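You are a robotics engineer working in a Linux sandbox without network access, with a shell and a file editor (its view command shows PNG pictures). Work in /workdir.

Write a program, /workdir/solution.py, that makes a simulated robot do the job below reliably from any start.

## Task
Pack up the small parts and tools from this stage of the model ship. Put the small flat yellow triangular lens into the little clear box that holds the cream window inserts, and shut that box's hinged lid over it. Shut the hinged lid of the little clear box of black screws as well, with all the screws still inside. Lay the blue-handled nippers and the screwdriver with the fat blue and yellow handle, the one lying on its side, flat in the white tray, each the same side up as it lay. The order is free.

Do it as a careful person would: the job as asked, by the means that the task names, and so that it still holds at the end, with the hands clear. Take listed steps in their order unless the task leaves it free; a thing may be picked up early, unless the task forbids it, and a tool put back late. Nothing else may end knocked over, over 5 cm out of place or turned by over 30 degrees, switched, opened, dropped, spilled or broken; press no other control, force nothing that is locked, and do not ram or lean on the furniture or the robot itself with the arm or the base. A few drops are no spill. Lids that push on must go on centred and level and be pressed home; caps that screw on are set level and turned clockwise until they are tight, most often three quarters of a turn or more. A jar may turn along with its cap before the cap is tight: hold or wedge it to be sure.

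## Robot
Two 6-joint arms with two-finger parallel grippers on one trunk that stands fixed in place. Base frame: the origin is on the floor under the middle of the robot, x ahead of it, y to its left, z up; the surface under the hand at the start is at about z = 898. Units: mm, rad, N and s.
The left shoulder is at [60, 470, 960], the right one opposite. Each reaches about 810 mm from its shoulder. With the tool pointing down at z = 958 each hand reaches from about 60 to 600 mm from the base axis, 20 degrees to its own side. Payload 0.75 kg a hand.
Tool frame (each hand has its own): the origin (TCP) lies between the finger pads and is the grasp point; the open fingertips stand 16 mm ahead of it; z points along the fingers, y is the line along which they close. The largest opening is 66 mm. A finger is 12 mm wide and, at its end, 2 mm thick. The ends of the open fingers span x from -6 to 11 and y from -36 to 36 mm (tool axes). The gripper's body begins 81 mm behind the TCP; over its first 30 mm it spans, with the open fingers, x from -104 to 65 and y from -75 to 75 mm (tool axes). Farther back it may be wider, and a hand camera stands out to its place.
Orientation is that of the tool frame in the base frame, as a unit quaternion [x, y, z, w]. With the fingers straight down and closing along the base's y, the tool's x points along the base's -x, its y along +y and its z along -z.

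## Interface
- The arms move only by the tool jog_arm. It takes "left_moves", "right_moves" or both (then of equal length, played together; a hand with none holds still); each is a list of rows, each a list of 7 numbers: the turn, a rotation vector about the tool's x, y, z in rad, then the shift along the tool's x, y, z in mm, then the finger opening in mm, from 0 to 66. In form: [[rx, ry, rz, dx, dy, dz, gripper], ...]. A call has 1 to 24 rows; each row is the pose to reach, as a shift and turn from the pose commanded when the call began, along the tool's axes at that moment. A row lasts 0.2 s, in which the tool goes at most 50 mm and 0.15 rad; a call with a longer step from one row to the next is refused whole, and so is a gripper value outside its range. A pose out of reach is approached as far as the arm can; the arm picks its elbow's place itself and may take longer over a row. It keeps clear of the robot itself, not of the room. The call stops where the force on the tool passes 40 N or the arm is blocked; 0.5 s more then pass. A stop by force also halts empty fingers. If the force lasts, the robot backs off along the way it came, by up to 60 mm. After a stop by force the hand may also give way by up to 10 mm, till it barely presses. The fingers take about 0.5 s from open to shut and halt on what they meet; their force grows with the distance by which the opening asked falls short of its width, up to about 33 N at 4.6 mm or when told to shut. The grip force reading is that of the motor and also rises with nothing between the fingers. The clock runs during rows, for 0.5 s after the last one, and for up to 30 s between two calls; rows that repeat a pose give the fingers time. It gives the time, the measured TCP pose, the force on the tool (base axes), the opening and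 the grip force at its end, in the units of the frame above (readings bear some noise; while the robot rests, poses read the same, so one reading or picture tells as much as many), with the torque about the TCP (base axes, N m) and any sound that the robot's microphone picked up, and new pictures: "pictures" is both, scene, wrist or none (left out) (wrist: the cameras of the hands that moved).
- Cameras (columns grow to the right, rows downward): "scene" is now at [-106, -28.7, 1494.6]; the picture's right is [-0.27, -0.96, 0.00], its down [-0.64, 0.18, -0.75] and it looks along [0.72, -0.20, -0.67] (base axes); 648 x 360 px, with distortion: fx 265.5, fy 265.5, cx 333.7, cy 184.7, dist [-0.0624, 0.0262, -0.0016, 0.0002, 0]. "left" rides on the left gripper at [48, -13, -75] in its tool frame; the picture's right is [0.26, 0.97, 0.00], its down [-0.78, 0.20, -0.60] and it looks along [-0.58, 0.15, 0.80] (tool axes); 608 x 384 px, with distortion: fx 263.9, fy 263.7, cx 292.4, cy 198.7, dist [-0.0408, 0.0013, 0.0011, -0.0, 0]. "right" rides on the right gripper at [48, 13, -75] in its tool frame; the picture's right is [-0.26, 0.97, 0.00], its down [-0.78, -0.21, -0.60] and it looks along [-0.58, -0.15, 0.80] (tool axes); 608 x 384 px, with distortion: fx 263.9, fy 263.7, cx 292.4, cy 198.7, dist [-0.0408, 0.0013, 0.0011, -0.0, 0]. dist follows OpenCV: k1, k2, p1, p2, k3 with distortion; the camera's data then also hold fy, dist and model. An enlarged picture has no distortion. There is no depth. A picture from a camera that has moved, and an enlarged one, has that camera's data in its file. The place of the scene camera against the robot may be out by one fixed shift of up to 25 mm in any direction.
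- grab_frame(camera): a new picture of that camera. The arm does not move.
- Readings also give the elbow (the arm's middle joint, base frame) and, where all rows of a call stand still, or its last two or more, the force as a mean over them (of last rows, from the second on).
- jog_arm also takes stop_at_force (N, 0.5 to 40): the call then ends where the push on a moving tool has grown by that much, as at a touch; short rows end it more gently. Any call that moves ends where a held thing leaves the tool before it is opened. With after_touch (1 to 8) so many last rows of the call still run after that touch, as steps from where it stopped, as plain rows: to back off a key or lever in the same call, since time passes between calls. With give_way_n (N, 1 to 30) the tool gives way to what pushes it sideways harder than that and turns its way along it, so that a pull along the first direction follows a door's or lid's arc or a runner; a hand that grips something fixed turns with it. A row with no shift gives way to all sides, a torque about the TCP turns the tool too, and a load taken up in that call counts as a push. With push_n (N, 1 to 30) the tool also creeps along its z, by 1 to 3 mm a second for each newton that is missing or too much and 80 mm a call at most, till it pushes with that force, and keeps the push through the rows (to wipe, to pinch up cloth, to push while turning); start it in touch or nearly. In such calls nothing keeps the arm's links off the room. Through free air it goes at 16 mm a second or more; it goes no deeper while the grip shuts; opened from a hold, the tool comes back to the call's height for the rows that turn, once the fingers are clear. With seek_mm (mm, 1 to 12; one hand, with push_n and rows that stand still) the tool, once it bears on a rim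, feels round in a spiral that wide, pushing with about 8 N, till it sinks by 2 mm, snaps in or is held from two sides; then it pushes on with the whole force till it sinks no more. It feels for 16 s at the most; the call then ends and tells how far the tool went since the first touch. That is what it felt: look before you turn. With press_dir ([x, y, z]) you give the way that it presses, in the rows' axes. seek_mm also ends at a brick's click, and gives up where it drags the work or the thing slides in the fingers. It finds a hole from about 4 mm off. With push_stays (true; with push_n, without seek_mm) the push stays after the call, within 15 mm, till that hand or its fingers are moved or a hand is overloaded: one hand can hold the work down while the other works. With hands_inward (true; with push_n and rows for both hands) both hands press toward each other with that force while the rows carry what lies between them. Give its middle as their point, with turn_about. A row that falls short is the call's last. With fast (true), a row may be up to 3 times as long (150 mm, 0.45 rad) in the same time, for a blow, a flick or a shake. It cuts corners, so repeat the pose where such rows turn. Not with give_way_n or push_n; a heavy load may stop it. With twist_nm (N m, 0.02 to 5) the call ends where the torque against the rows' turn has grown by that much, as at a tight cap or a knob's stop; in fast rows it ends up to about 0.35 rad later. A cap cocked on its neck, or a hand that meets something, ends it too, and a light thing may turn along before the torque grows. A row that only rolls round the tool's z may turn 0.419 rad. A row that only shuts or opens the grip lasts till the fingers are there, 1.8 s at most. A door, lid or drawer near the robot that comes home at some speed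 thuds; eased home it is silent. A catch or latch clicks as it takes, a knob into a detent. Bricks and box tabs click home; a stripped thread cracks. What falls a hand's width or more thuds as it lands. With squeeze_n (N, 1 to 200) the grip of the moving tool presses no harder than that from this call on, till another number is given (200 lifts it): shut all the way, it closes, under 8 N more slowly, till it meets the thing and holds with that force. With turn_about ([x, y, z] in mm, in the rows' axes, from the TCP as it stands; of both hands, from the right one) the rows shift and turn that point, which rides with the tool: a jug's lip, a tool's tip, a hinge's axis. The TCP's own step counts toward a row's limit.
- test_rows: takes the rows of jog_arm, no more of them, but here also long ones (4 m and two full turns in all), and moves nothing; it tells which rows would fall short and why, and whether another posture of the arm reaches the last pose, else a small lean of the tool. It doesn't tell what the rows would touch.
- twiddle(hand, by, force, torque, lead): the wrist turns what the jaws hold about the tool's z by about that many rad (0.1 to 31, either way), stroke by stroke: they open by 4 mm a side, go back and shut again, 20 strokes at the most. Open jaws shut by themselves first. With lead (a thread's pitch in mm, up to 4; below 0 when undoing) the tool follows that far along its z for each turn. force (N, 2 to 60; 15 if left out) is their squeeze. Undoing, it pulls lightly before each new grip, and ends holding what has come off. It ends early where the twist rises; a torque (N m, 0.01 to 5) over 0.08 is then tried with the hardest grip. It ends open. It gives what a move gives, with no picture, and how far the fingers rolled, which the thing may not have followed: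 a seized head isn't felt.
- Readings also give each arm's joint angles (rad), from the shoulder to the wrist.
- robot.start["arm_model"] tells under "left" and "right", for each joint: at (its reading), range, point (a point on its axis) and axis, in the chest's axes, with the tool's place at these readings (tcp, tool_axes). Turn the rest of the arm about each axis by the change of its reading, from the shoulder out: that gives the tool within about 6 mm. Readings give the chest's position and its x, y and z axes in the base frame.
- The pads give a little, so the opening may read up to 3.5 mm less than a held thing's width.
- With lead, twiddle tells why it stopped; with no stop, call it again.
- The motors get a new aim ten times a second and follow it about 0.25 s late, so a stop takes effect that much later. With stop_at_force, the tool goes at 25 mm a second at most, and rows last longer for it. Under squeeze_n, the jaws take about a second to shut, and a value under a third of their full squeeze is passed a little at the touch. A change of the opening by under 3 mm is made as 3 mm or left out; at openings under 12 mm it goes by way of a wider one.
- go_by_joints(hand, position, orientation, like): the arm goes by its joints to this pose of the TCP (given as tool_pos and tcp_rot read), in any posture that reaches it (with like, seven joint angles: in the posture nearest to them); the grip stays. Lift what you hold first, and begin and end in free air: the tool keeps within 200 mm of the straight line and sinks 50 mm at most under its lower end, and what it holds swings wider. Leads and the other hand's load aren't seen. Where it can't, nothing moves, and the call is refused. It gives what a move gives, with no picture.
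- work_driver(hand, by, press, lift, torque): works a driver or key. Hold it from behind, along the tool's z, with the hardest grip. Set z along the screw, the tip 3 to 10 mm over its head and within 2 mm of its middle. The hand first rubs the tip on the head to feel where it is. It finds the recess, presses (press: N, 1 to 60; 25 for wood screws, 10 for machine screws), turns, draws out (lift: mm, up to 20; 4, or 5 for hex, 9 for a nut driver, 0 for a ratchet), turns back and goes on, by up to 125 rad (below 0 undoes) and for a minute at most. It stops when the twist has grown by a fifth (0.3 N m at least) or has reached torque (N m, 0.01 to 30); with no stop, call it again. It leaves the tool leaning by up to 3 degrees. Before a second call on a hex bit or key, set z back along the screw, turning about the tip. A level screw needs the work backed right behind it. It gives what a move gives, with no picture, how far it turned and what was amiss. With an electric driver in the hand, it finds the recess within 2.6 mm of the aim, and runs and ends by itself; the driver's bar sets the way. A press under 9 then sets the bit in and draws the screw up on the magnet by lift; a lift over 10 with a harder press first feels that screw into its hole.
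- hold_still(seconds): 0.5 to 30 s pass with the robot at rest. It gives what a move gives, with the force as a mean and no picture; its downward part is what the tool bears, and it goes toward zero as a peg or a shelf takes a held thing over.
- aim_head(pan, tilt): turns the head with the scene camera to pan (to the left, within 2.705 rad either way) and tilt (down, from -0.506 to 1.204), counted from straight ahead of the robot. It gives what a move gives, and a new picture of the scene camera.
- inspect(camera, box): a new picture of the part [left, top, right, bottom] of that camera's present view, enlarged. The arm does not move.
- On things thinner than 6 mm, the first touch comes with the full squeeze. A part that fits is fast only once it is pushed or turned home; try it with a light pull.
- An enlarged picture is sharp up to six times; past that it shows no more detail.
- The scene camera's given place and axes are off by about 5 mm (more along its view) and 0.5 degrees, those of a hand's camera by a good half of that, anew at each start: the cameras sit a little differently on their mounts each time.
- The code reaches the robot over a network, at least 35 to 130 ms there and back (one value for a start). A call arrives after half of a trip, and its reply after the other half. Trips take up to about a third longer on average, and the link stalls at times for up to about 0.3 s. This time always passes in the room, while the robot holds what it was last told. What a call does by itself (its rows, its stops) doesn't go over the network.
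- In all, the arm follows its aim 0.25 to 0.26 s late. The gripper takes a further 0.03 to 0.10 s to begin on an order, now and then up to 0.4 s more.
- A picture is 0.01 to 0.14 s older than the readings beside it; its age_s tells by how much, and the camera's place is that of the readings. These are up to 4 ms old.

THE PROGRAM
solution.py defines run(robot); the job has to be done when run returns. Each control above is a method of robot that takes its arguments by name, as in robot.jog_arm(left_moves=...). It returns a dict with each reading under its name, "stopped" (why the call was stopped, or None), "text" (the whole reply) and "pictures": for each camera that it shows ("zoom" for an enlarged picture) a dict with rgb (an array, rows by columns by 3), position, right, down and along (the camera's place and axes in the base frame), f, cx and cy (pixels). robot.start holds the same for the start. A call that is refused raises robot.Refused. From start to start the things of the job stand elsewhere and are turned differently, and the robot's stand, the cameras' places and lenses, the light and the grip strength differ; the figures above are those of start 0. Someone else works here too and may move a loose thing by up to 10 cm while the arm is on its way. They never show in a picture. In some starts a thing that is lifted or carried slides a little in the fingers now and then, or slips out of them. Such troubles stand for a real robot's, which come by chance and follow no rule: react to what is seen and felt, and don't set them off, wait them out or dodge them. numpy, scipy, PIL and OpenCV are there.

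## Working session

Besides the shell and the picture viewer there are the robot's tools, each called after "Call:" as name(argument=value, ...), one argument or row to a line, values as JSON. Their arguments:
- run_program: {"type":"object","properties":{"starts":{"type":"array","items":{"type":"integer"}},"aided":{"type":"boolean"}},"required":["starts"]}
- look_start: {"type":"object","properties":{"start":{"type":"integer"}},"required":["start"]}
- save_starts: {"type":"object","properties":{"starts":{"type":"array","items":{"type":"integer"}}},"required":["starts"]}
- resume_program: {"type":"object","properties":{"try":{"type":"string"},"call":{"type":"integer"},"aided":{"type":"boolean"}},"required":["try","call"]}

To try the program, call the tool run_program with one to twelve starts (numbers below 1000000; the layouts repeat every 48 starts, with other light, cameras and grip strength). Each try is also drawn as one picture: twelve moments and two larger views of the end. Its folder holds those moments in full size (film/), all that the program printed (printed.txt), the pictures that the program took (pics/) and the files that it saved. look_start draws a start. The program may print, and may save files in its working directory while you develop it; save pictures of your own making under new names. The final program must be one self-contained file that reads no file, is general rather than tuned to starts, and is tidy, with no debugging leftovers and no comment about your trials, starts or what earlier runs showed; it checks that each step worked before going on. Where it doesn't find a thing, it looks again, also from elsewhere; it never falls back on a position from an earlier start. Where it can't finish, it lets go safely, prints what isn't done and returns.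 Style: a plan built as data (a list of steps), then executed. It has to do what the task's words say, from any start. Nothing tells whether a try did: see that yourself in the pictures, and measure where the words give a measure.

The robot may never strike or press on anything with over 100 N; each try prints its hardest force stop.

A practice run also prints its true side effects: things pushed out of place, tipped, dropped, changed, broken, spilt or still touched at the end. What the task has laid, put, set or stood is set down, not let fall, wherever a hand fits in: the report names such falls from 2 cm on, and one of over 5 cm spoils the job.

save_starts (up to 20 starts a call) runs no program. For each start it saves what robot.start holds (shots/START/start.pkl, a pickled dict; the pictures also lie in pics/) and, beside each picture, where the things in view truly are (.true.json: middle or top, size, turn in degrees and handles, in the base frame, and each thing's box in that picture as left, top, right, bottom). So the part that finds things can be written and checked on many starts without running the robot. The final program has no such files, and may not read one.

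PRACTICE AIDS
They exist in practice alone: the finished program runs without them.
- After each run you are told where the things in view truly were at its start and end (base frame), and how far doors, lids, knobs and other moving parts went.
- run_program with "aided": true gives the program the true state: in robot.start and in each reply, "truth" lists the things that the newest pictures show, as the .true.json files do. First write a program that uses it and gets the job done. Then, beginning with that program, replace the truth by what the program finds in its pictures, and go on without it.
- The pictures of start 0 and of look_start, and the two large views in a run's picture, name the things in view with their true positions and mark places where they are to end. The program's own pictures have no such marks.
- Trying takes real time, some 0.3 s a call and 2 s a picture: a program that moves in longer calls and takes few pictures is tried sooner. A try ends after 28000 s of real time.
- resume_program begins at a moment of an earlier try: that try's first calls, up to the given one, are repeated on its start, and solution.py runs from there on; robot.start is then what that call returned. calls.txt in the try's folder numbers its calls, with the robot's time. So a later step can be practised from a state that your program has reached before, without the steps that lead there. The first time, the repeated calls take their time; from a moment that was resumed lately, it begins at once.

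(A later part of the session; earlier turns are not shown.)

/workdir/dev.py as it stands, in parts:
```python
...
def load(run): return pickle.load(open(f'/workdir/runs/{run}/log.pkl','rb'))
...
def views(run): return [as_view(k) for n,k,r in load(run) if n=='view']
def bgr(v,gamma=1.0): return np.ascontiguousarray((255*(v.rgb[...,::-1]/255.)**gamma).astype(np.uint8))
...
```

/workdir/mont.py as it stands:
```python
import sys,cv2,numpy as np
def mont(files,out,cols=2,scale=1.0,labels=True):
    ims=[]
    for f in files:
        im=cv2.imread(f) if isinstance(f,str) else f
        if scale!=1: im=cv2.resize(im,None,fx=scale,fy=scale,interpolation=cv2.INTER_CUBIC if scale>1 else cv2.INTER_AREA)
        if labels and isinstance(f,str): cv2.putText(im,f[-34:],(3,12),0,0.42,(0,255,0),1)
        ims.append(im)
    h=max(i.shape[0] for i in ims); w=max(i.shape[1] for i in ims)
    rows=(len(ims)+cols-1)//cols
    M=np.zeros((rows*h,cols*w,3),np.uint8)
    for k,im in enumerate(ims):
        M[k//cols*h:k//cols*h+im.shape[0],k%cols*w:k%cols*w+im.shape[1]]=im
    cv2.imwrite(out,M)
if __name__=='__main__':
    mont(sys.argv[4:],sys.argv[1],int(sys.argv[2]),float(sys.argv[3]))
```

View /workdir/runs/011_start0/film.png

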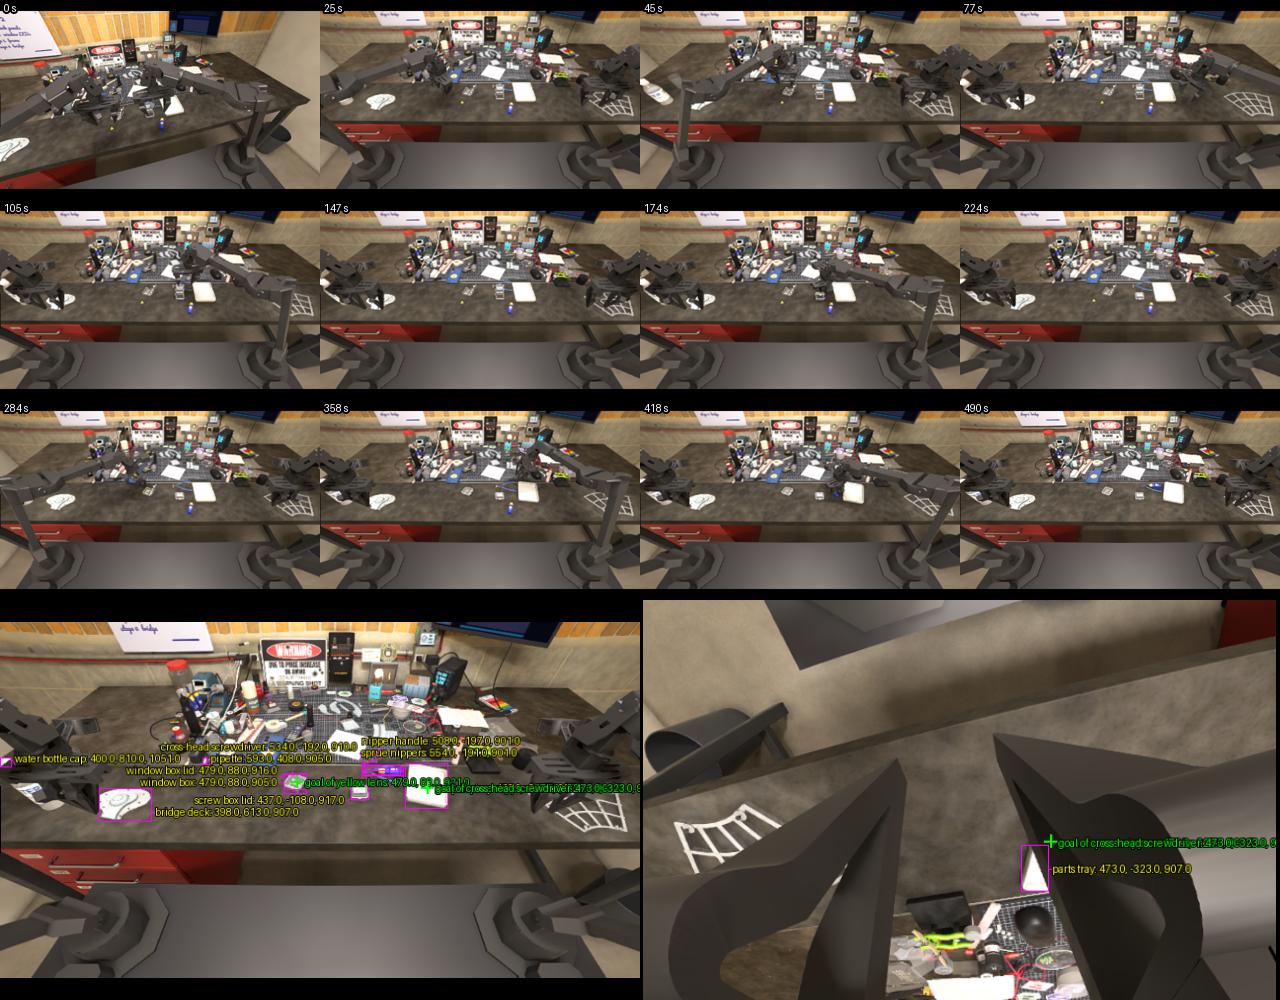

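```bash
cd /workdir && cat dev.py t17.py && sed -n '195,225p' runs/011_start0/calls.txt | cut -c1-220
```

```text
import glob,pickle,sys,time,json,os
for f in sorted(glob.glob('/workdir/src/*.py')): exec(compile(open(f).read(),f,'exec'))
from mont import mont
np.set_printoptions(precision=2,suppress=True,linewidth=190)
def load(run): return pickle.load(open(f'/workdir/runs/{run}/log.pkl','rb'))
def tool_of(r,h): return Pose(r[h+'_tool_pos'],Rotation.from_quat(r[h+'_tcp_rot']).as_matrix())
def as_view(k):
    v=View(dict(rgb=k['rgb'],position=k['p'],right=k['R'][:,0],down=k['R'][:,1],along=k['R'][:,2],f=k['f'][0],fy=k['f'][1],cx=k['c'][0],cy=k['c'][1],dist=k['dist']))
    v.clear=k.get('clear',v.clear); v.tool=Pose(k['tp'],k['tR']); v.w=k['w']; v.tag=k['tag']; v.h=k['h']; v.errors=k.get('errors'); return v
def views(run): return [as_view(k) for n,k,r in load(run) if n=='view']
def bgr(v,gamma=1.0): return np.ascontiguousarray((255*(v.rgb[...,::-1]/255.)**gamma).astype(np.uint8))
def draw(im,v,pts,col=(0,255,0),closed=True,sc=1):
    uv=(v.project(pts)+.5)*sc-.5
    cv2.polylines(im,[np.round(uv*16).astype(np.int32)],closed,col,1,cv2.LINE_AA,4)
def dots(im,v,pts,col=(0,0,255),sc=1,r=1.5):
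    for u in (v.project(pts).reshape(-1,2)+.5)*sc-.5: cv2.circle(im,tuple(np.round(u*16).astype(int)),int(r*16),col,-1,cv2.LINE_AA,4)
def tiles_of(run):
    L=load(run); c=[k for n,k,r in L if n=='cal'][0]; fix=Pose(*c['fix'])
    T=[View(r['pictures']['zoom']) for n,k,r in L if n=='inspect' and k['camera']=='scene'][:10]
    return [t.posed(fix@t.pose) for t in T]
def ortho(v,P,half,z,step=0.2,gamma=0.8,tick=10):
    xs=np.arange(-half[0],half[0],step); ys=np.arange(half[1],-half[1],-step)
    X,Y=np.meshgrid(xs,ys); im=v.sample(bgr(v,gamma),P(np.stack([X,Y,np.full_like(X,z)],-1)))
    for x in range(-int(half[0]//tick)*tick,int(half[0]),tick):
        for y in range(-int(half[1]//tick)*tick,int(half[1]),tick):
            cv2.drawMarker(im,(int(round((x+half[0])/step)),int(round((half[1]-y)/step))),(0,0,255) if x==0 or y==0 else (0,255,0),cv2.MARKER_CROSS,5)
    return im
def best_tile(T,p): return min(T,key=lambda t:np.abs((t.project(p)-t.size/2)/t.size).max())
from dev import *
V=views(sys.argv[1]); tags=sys.argv[2].split(',')
mont([bgr(v) for v in V if v.tag in tags or tags==['all']],'v/a.png',int(sys.argv[3]),float(sys.argv[4]))
195 318.3 s jog_arm
196 318.4 s inspect
197 318.6 s inspect
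198 320.5 s inspect
199 325.7 s jog_arm
200 327.1 s jog_arm
201 328.0 s jog_arm
202 328.8 s jog_arm
203 331.5 s jog_arm
204 332.4 s jog_arm
205 333.2 s jog_arm
206 334.0 s jog_arm
207 335.9 s jog_arm
208 336.9 s jog_arm
209 337.8 s jog_arm
210 339.4 s jog_arm
211 340.8 s jog_arm
212 342.3 s jog_arm
213 344.2 s jog_arm
214 348.8 s jog_arm
215 350.3 s jog_arm
216 350.4 s inspect
217 350.6 s inspect
218 352.6 s inspect
219 357.7 s jog_arm
220 358.9 s jog_arm
221 359.8 s jog_arm
222 360.6 s jog_arm
223 363.3 s jog_arm
224 364.2 s jog_arm
225 365.0 s jog_arm
```

```bash
cd /workdir && cat > t21.py <<'E'
from dev import *
a=[v for v in views('011_start0') if v.tag in('h202','h206')]
b=[v for v in views('011_start1') if v.tag.startswith('h') and 163<int(v.tag[1:])<200]
print([v.tag for v in b])
mont([bgr(v,0.7) for v in a+b[:2]],'v/a.png',2,1.3)
L=[x for x in load('011_start0') if x[0] not in('view','cal')]
for i in range(207,215):
    n,k,r=L[i]; print(i,n,r['time_s'],r['right_tool_pos'],r['right_gripper_width'],r['right_grip_force'],r['right_force'],r['stopped'],r.get('heard'))
L=[x for x in load('011_start1') if x[0] not in('view','cal')]
for i in list(range(172,182))+list(range(203,213)):
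    n,k,r=L[i]
    if n=='jog_arm': print(i,n,r['time_s'],r['right_tool_pos'],r['right_gripper_width'],r['right_grip_force'],r['right_force'],r['stopped'],r.get('heard'))
E
python3 t21.py
```

```text
['h165', 'h168', 'h196', 'h199']
207 jog_arm 335.9 [539.3, -121.6, 926.3] 56.1 0.1 [-19.5, -9.9, 0.6] None None
208 jog_arm 336.9 [539.1, -120.0, 920.6] 56.1 0.1 [3.2, -0.5, 9.1] None None
209 jog_arm 337.8 [539.3, -119.6, 920.7] 56.1 0.1 [-21.5, -12.3, 1.5] None None
210 jog_arm 339.4 [538.7, -115.2, 922.0] 11.5 33.3 [-11.9, -5.2, 4.1] None thud, thud
211 jog_arm 340.8 [538.7, -114.9, 922.6] 11.2 33.3 [-9.5, -4.8, 3.8] None None
212 jog_arm 342.3 [539.2, -115.7, 921.0] 26.0 0.2 [-9.0, -4.8, 1.6] None None
213 jog_arm 344.2 [541.3, -164.8, 1000.7] 26.0 0.1 [-0.1, -0.1, -7.8] None None
214 jog_arm 348.8 [265.0, -384.0, 1090.6] 26.0 0.1 [10.0, 5.1, 5.9] None None
172 jog_arm 305.3 [463.7, -24.9, 925.6] 56.1 0.1 [-7.1, -6.8, -4.2] None None
173 jog_arm 306.4 [465.0, -23.3, 922.1] 56.1 0.3 [-13.0, -14.5, 2.7] None None
174 jog_arm 307.2 [465.3, -22.8, 922.1] 55.8 0.1 [-15.5, -16.5, 0.8] None None
175 jog_arm 308.0 [465.8, -22.8, 921.8] 56.1 0.1 [10.1, 5.8, 14.1] None None
176 jog_arm 308.8 [465.9, -22.9, 921.7] 56.1 0.2 [9.2, 6.2, 15.8] None None
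177 jog_arm 310.2 [463.2, -18.3, 922.4] 23.7 33.0 [2.7, 4.1, 9.4] None thud
178 jog_arm 311.6 [463.2, -18.3, 922.4] 23.7 33.0 [2.9, 3.5, 9.1] None None
179 jog_arm 313.1 [465.9, -20.4, 921.9] 38.4 0.1 [-5.4, -4.0, 4.9] None None
180 jog_arm 315.1 [449.0, -56.5, 1001.4] 38.7 0.0 [16.1, 15.3, 1.6] None None
181 jog_arm 319.5 [211.0, -419.4, 1109.3] 38.7 0.1 [8.5, 3.9, 6.5] None None
203 jog_arm 344.1 [458.4, -29.7, 921.3] 55.8 0.0 [2.8, 3.4, 6.3] None None
204 jog_arm 344.9 [458.2, -29.6, 920.7] 55.8 0.0 [-11.7, -11.3, 0.9] None None
205 jog_arm 345.7 [458.2, -29.5, 920.7] 55.8 0.3 [-14.8, -16.2, -0.5] None None
206 jog_arm 346.7 [458.7, -29.5, 920.6] 55.8 0.8 [8.0, 7.8, 15.9] None None
207 jog_arm 347.7 [458.6, -29.6, 920.6] 55.8 0.6 [-3.7, -4.7, 9.3] None None
208 jog_arm 349.1 [456.3, -27.6, 920.7] 29.4 33.1 [-0.1, 0.7, 10.3] None thud
209 jog_arm 350.6 [456.3, -27.6, 920.7] 29.4 33.4 [-0.6, -1.3, 10.0] None None
210 jog_arm 352.5 [457.9, -31.7, 940.8] 0.0 24.1 [-8.5, -8.8, -3.1] stopped in row 5 (right hand): the held thing left the tool; the commanded pose is now the measured one None
211 jog_arm 353.9 [457.6, -30.8, 940.9] 15.0 0.0 [-0.2, 0.7, 0.8] None None
212 jog_arm 355.5 [448.2, -51.3, 1017.0] 15.0 0.1 [-1.6, 0.5, -8.6] None None
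```

View /workdir/v/a.png

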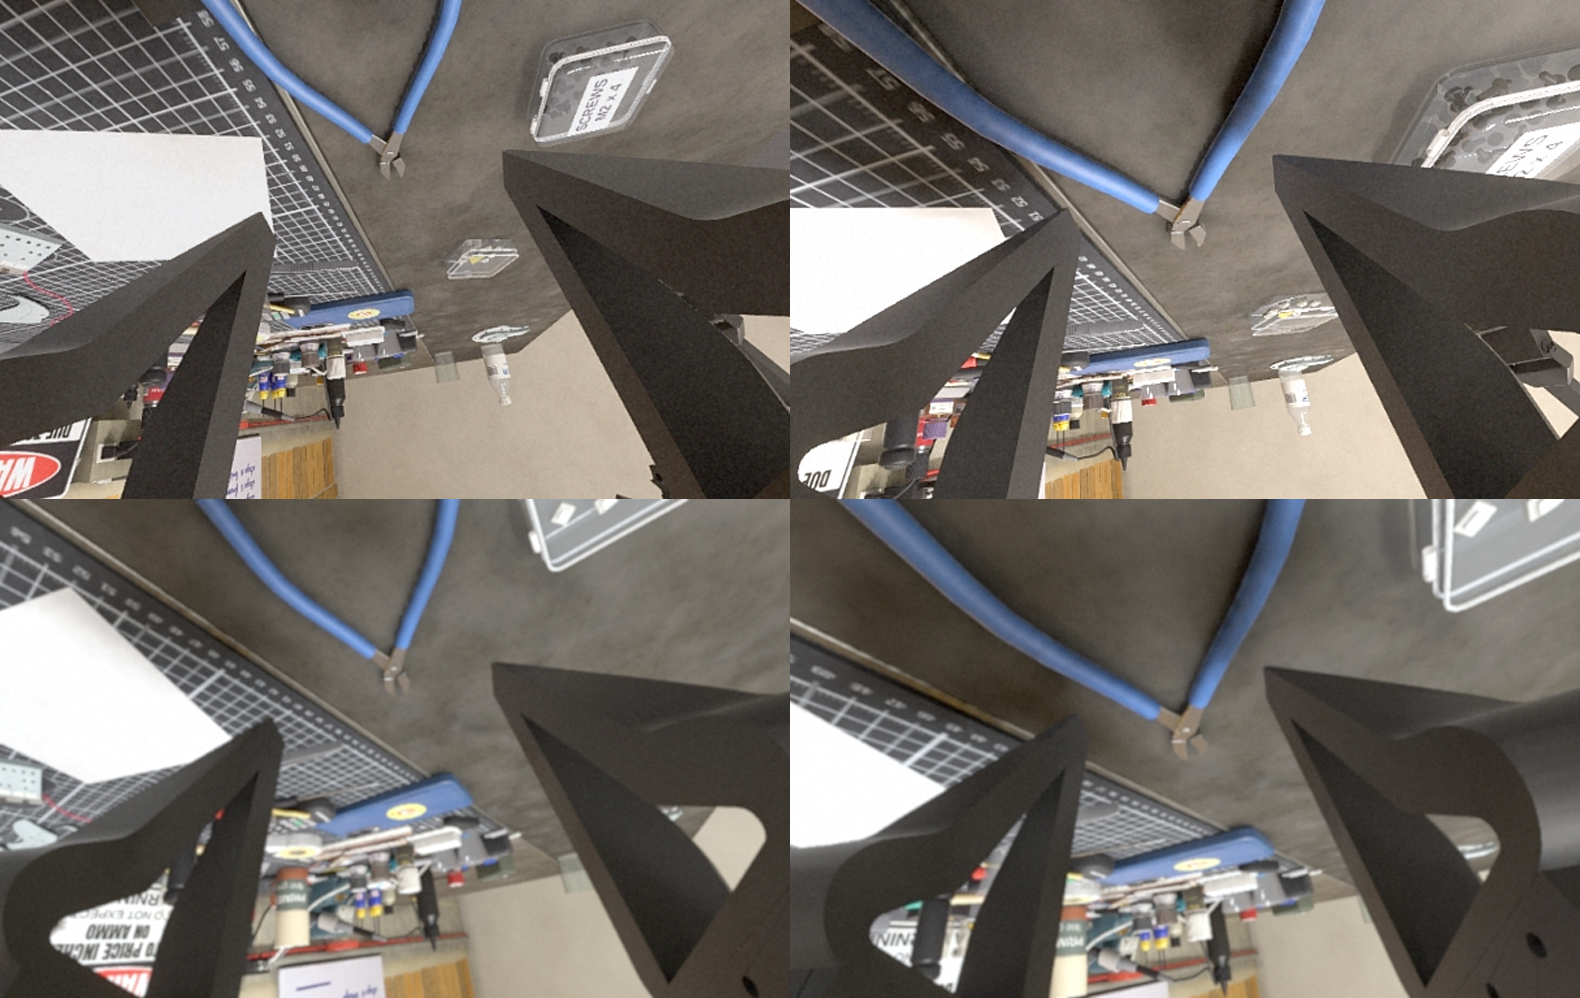

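```bash
cd /workdir && cat > t21.py <<'E'
from dev import *
a=[v for v in views('011_start0') if v.tag.startswith('h') and 140<int(v.tag[1:])<170]
b=[v for v in views('011_start1') if v.tag.startswith('h') and 104<int(v.tag[1:])<135]
print([v.tag for v in a+b])
mont([bgr(v,0.7) for v in a[-4:]+b[-4:]],'v/a.png',4,0.8)
L=[x for x in load('011_start1') if x[0] not in('view','cal')]
for i in list(range(112,134)):
    n,k,r=L[i]
    if n=='jog_arm': print(i,len(k['left_moves']),r['time_s'],r['left_tool_pos'],r['left_gripper_width'],r['left_grip_force'],r['left_force'],r['stopped'],r.get('heard'))
E
python3 t21.py
```

```text
['h143', 'h153', 'h156', 'h162', 'h166', 'h106', 'h117', 'h121', 'h127', 'h131']
112 2 212.6 [378.1, 57.4, 920.3] 27.6 1.8 [9.5, -6.6, 19.2] None None
113 3 214.6 [375.2, 57.7, 920.0] 16.2 13.2 [-9.1, 12.6, 8.7] None None
114 4 216.0 [375.3, 57.6, 920.0] 16.2 12.5 [-7.6, 10.8, 8.8] None None
115 4 217.4 [377.3, 58.5, 949.9] 16.2 13.2 [-2.3, 1.2, -9.6] None None
116 1 218.2 [378.2, 57.7, 950.3] 16.2 13.2 [10.9, -12.0, 4.1] None None
117 1 219.1 [378.1, 57.8, 949.9] 16.2 13.0 [10.3, -11.7, 4.7] None None
118 20 224.5 [360.8, -15.7, 951.3] 16.2 12.6 [-12.5, 21.5, -6.0] None None
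119 4 225.9 [357.4, -30.2, 950.4] 16.2 13.1 [-11.1, 22.7, -5.9] None None
120 1 226.8 [357.8, -30.8, 950.7] 16.2 12.6 [4.5, -7.0, 0.8] None None
121 1 227.6 [357.8, -30.7, 950.7] 16.2 12.7 [4.1, -6.2, 0.5] None None
122 3 229.5 [357.7, -30.4, 933.0] 16.2 12.6 [2.0, -4.5, 5.8] None None
123 1 230.3 [357.9, -30.1, 928.1] 16.2 12.9 [1.9, -2.5, 6.7] None None
124 1 231.1 [359.4, -30.8, 927.1] 16.2 13.2 [-12.2, 21.1, -3.5] None None
125 1 232.0 [358.7, -30.6, 924.4] 16.2 12.8 [5.8, -9.6, 7.0] None None
126 1 232.8 [358.6, -30.4, 924.3] 16.2 12.6 [1.4, -2.1, -1.3] None None
127 1 233.7 [358.6, -30.4, 924.3] 16.2 12.4 [1.6, -2.1, -0.7] None None
128 3 235.5 [358.7, -30.4, 924.5] 25.2 0.1 [2.1, -1.9, -0.8] None None
129 5 237.1 [346.8, -25.2, 958.4] 25.2 0.0 [0.7, 1.0, -9.0] None None
130 1 237.9 [346.7, -25.3, 958.8] 25.2 0.1 [8.2, -12.0, 4.2] None None
131 1 238.8 [346.7, -25.2, 958.6] 25.2 0.0 [7.5, -13.9, 5.0] None None
132 3 240.7 [331.9, -18.3, 998.1] 25.2 0.0 [-0.6, 1.1, -8.9] None None
133 19 245.2 [210.8, 419.5, 1111.9] 25.2 0.1 [1.2, -1.7, -9.2] None None
```

View /workdir/v/a.png

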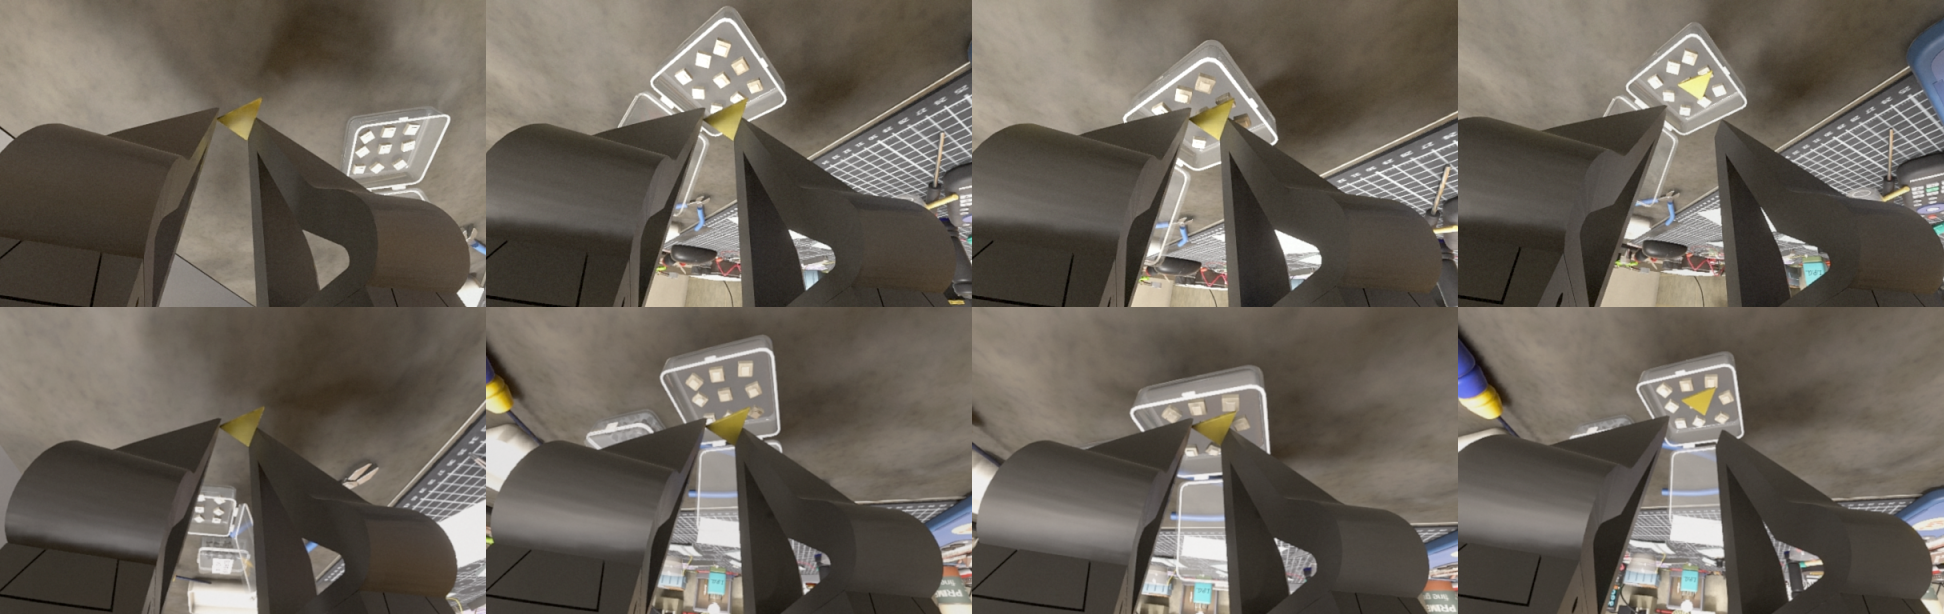

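```bash
cd /workdir && cat > t21.py <<'E'
from dev import *
a=[v for v in views('011_start0') if v.tag.startswith('h') and 253<int(v.tag[1:])<330]
print([v.tag for v in a])
mont([bgr(v,0.8) for v in a],'v/a.png',4,0.8)
E
python3 t21.py
```

```text
['h256', 'h260', 'h268', 'h272', 'h278', 'h282', 'h291', 'h294', 'h300', 'h303', 'h311', 'h315']
```

View /workdir/v/a.png

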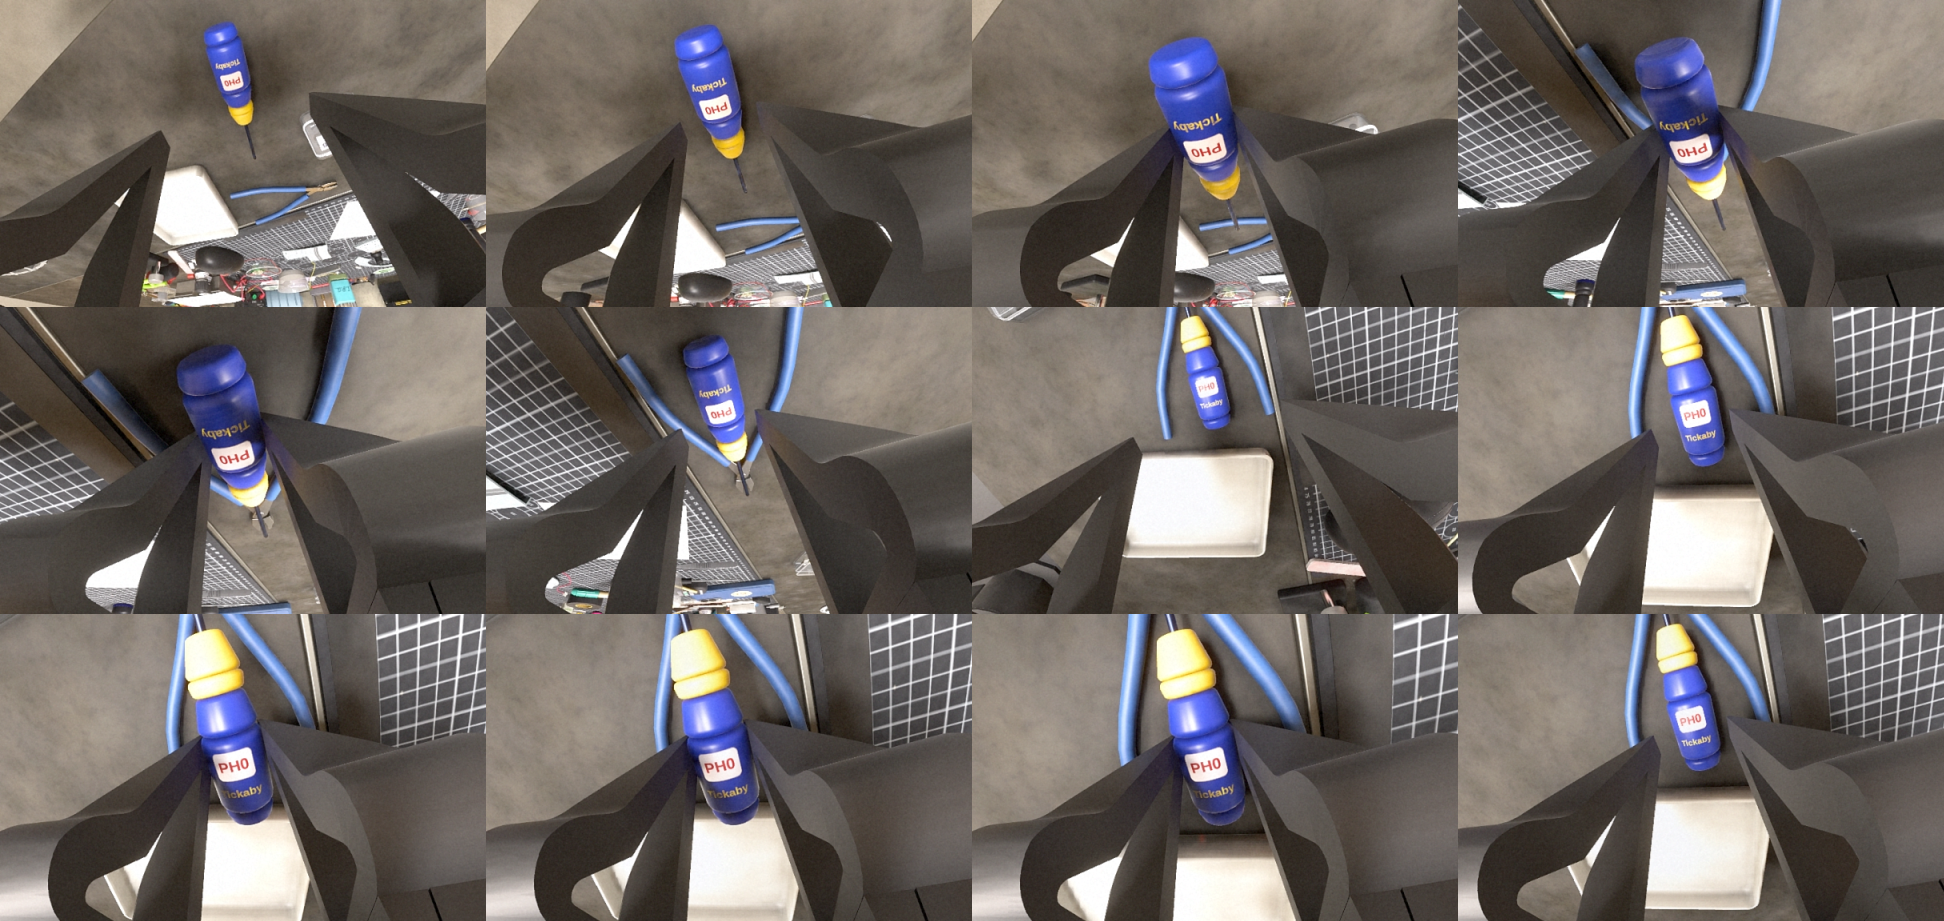

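```bash
cd /workdir && cat t20.py summ.py; python3 summ.py | cut -c1-200 | head -40; cat t13.py
```

```text
from dev import *
import builtins; dbg=print
class R:
    def __init__(s,L): s.start=L[0][2]
def cell_of(run):
    L=load(run); c=Cell(R(L)); cal=[k for n,k,r in L if n=='cal'][0]
    for a,e in zip(c.arms,cal['errors']): a.errors=e
    T=tiles_of(run)
    for t in c.things: t.find(T,c.floor_for(t))
    c.missing=[]; return c
if __name__=='__main__':
  import dev
  dev.dbg=print; dev.move=lambda *a:None
  for run in('010_start0','010_start1'):
    c=cell_of(run)
    for b in(c.screw_box,c.window_box):
        t0=time.time(); a,R_=plan_push(c,b); print(b.name,a.name,R_[:,0],time.time()-t0)
    c.screw_box.angle=0.
    t0=time.time(); put_lens(c); print(time.time()-t0); c.window_box.angle=0.
    t0=time.time(); put_nippers(c); print(time.time()-t0); c.nippers.pose=c.tray.pose@Pose([-45,0,3])
    t0=time.time(); put_driver(c); print(time.time()-t0)
import json,sys,glob,pickle
names=set()
for s in range(48):
    T={}
    try:
        for c in('scene','left','right'):
            for x in json.load(open(f'shots/{s}/pics/000_{c}.true.json'))['things']:
                if 'top' in x: continue
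                T[x['name']]=x; names.add(x['name'])
    except FileNotFoundError: continue
    d=pickle.load(open(f'shots/{s}/start.pkl','rb'))
    def f(n):
        x=T.get(n)
        return '%4d %4d %4d'%(x['centre'][0],x['centre'][1],x['yaw']) if x and 'yaw' in x else '      -       '
    print('%2d'%s,'L',f('yellow lens'),'| W',f('window box'),'| N',f('sprue nippers'),'| S',f('screw box'),'| D',f('cross-head screwdriver'),'| T',f('parts tray'),'| f',d['pictures']['scene']['f'],d['pictures']['left']['f'],d['pictures']['right']['f'],d['pictures']['left']['rgb'].shape[:2],d['pictures']['scene']['rgb'].shape[:2])
print(names)
 0 L  396  116   36 | W  477   83  158 | N  560 -130  -90 | S  440 -110  -90 | D  371 -170  -17 | T  480 -260    0 | f 265.5 263.9 263.9 (384, 608) (360, 648)
 1 L  381   66   81 | W  364  -34  -90 | N  478  -36 -111 | S       -        | D  321 -170  -17 | T       -        | f 310.4 263.9 263.9 (384, 608) (360, 648)
 2 L  316   84  163 | W  420  208   41 | N  510  -30  -90 | S       -        | D  321  -70  -17 | T       -        | f 276.6 263.9 263.9 (384, 608) (360, 648)
 3 L  475   -8  131 | W  372   25 -137 | N  560  -80  -90 | S       -        | D  371 -120  -17 | T       -        | f 236.2 263.9 263.9 (384, 608) (360, 648)
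 4 L  356   53  -56 | W  381  213  -75 | N  479   98   70 | S       -        | D  321  -70  -17 | T       -        | f 317.7 263.9 263.9 (384, 608) (360, 648)
 5 L  317  225    2 | W  408  174   26 | N  497   -5 -110 | S       -        | D  321  -70  -17 | T       -        | f 228.0 263.9 263.9 (384, 608) (360, 648)
 6 L  434  180 -161 | W  329  242   99 | N  510  -30  -90 | S       -        | D  321  -70  -17 | T       -        | f 229.7 263.9 263.9 (384, 608) (360, 648)
 7 L       -        | W  452  150  -42 | N  560 -130  -90 | S  440 -110  -90 | D  371 -170  -17 | T  480 -260    0 | f 249.7 263.9 263.9 (384, 608) (360, 648)
 8 L  406   73   10 | W  506  202  -32 | N  465   74   77 | S  440  -60  -90 | D  371 -120  -17 | T       -        | f 267.6 263.9 263.9 (384, 608) (360, 648)
 9 L  293   61   10 | W  397   78  -23 | N  510  -30  -90 | S       -        | D  321  -70  -17 | T       -        | f 316.1 263.9 263.9 (384, 608) (360, 648)
10 L  361   32  148 | W  478   84   23 | N  560  -80  -90 | S  440  -60  -90 | D  371 -120  -17 | T       -        | f 277.6 263.9 263.9 (384, 608) (360, 648)
11 L  303  162   23 | W  442  -14   28 | N  532   27   82 | S  440 -110  -90 | D  371 -170  -17 | T  480 -260    0 | f 317.2 263.9 263.9 (384, 608) (360, 648)
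12 L  375  178   78 | W  265   97 -150 | N  510  -80  -90 | S       -        | D  321 -120  -17 | T       -        | f 319.7 263.9 263.9 (384, 608) (360, 648)
13 L  263   87   57 | W  363  226  142 | N  510  -30  -90 | S  390  -10  -90 | D  321  -70  -17 | T       -        | f 229.9 263.9 263.9 (384, 608) (360, 648)
14 L  258   75   76 | W  446   39  -98 | N  478  -37    2 | S  390 -110  -90 | D  321 -170  -17 | T  430 -260    0 | f 288.1 263.9 263.9 (384, 608) (360, 648)
15 L  232  155  -40 | W  428  136    0 | N  482   -9  -94 | S  390  -10  -90 | D  321  -70  -17 | T       -        | f 267.2 263.9 263.9 (384, 608) (360, 648)
16 L  256  111  174 | W  318  122  -88 | N  510  -30  -90 | S       -        | D  321  -70  -17 | T       -        | f 291.2 263.9 263.9 (384, 608) (360, 648)
17 L  453   48  141 | W  343  117   18 | N  497  -94  -98 | S       -        | D  321 -170  -17 | T       -        | f 254.0 263.9 263.9 (384, 608) (360, 648)
18 L  429  130   -4 | W  419   33  -55 | N  518  -59   88 | S       -        | D  371 -120  -17 | T       -        | f 310.9 263.9 263.9 (384, 608) (360, 648)
19 L  340   66  -59 | W  450  103   36 | N  480  -79  110 | S  390 -110  -90 | D  321 -170  -17 | T  430 -260    0 | f 277.4 263.9 263.9 (384, 608) (360, 648)
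20 L  515  177   48 | W  377  145  -79 | N  537   48  -75 | S       -        | D  371  -20  -17 | T       -        | f 320.8 263.9 263.9 (384, 608) (360, 648)
21 L  305  107  -95 | W  370  153 -116 | N  544   38   91 | S       -        | D  371  -70  -17 | T       -        | f 315.6 263.9 263.9 (384, 608) (360, 648)
22 L  494   10  -98 | W  372  153  -68 | N  560  -80  -90 | S  440  -60  -90 | D  371 -120  -17 | T       -        | f 276.4 263.9 263.9 (384, 608) (360, 648)
23 L  271  200   76 | W  353  189 -123 | N  510  -30  -90 | S       -        | D  321  -70  -17 | T       -        | f 236.1 263.9 263.9 (384, 608) (360, 648)
24 L  333  -18   34 | W  445  193 -179 | N  544  -59  -68 | S  440  -60  -90 | D  371 -120  -17 | T       -        | f 283.8 263.9 263.9 (384, 608) (360, 648)
25 L       -        | W  460   45   19 | N  610 -130  -90 | S  490 -110  -90 | D  421 -170  -17 | T  530 -260    0 | f 243.4 263.9 263.9 (384, 608) (360, 648)
26 L  394  255   42 | W  334  219  163 | N  510  -30  -90 | S       -        | D  321  -70  -17 | T       -        | f 247.4 263.9 263.9 (384, 608) (360, 648)
27 L  310   67  160 | W  381  182  151 | N  549  -63   91 | S       -        | D  371 -120  -17 | T       -        | f 305.5 263.9 263.9 (384, 608) (360, 648)
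28 L  398  251  -95 | W  350  136  112 | N  494    6  115 | S  390  -10  -90 | D  321  -70  -17 | T       -        | f 304.3 263.9 263.9 (384, 608) (360, 648)
29 L  244  115   55 | W  487   39 -116 | N  499  -91  107 | S  390 -110  -90 | D  321 -170  -17 | T  430 -260    0 | f 232.4 263.9 263.9 (384, 608) (360, 648)
30 L  307   42   27 | W  499  115  -59 | N  502   -6   91 | S  440 -110  -90 | D  371 -170  -17 | T  480 -260    0 | f 272.3 263.9 263.9 (384, 608) (360, 648)
31 L  319   53   84 | W  311  -74  143 | N  486  -99   60 | S       -        | D  321 -170  -17 | T  430 -260    0 | f 248.7 263.9 263.9 (384, 608) (360, 648)
32 L  371  -19   55 | W  478  154   38 | N  560  -80  -90 | S  440  -60  -90 | D  371 -120  -17 | T  480 -210    0 | f 258.0 263.9 263.9 (384, 608) (360, 648)
33 L  341    4 -126 | W  381  115    4 | N  457   93   90 | S       -        | D  371 -120  -17 | T       -        | f 236.8 263.9 263.9 (384, 608) (360, 648)
34 L  324   50 -137 | W  339  176    6 | N  494    6   84 | S       -        | D  321  -70  -17 | T       -        | f 230.3 263.9 263.9 (384, 608) (360, 648)
35 L  249   35  -87 | W  433   84 -170 | N  480  -75  -87 | S  390 -110  -90 | D  321 -170  -17 | T       -        | f 299.8 263.9 263.9 (384, 608) (360, 648)
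{'cross-head screwdriver', 'water bottle', 'phone', 'screw box', 'window box', 'window box lid', 'paint drawer', 'screw box lid', 'window insert', 'bridge deck', 'sprue nippers', 'nipper handle', 'sma
from dev import *
SH=dict(lens=lens_shape(),driver=driver_shape(),nippers=nippers_shape(),tray=tray_shape(),W=Case(26.5,15,4.7).shape(),S=Case(24.5,16,0.7).shape())
def overlay(sh,P,v,sc=2,pad=25):
    im=cv2.resize(bgr(v,0.8),None,fx=sc,fy=sc,interpolation=cv2.INTER_CUBIC)
    pts,n,pl,s=edges(sh,P,v,2.5)
    for u,q in zip(v.project(P(pts)),pl):
        cv2.circle(im,tuple(np.round(((u+.5)*sc-.5)*16).astype(int)),14,(0,0,255) if np.isnan(q[0]) else (0,255,0),-1,cv2.LINE_AA,4)
    c=(v.project(P(sh.skin)).mean(0)*sc).astype(int)
    im=cv2.copyMakeBorder(im,400,400,400,400,0); c=np.clip(c,0,v.size*sc)+400
    return im[c[1]-150:c[1]+150,c[0]-130:c[0]+130].copy()
if __name__=='__main__':
  ims=[]
  for run in ('009_start0','006_start1','006_start3','006_start12'):
    L=load(run)
    T=tiles_of(run) if run[:3]=='009' else [View(r['pictures']['zoom']) for n,k,r in L if n=='inspect']
    for name,sh in SH.items():
        t0=time.time(); C=candidates(sh,T,(170,-380),(660,380),5); t1=time.time()
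        res=[]
        for c in C:
            v=best_tile(T,c(sh.skin.mean(0))); P=fit(sh,c,[v]); res.append((support(sh,P,[v]),P,v,c))
        s,P,v,c=max(res,key=lambda r:r[0])
        print(run,name,'%.1f %.1f'%(t1-t0,time.time()-t1),np.array([r[0] for r in res]),P.p[:2],'%.1f'%np.degrees(P.yaw),c.to(P)[[0,1,5]])
        ims.append(overlay(sh,P,v,sc=2 if name in'WSlens' else 1))
  mont(ims,'v/a.png',6,1)
```

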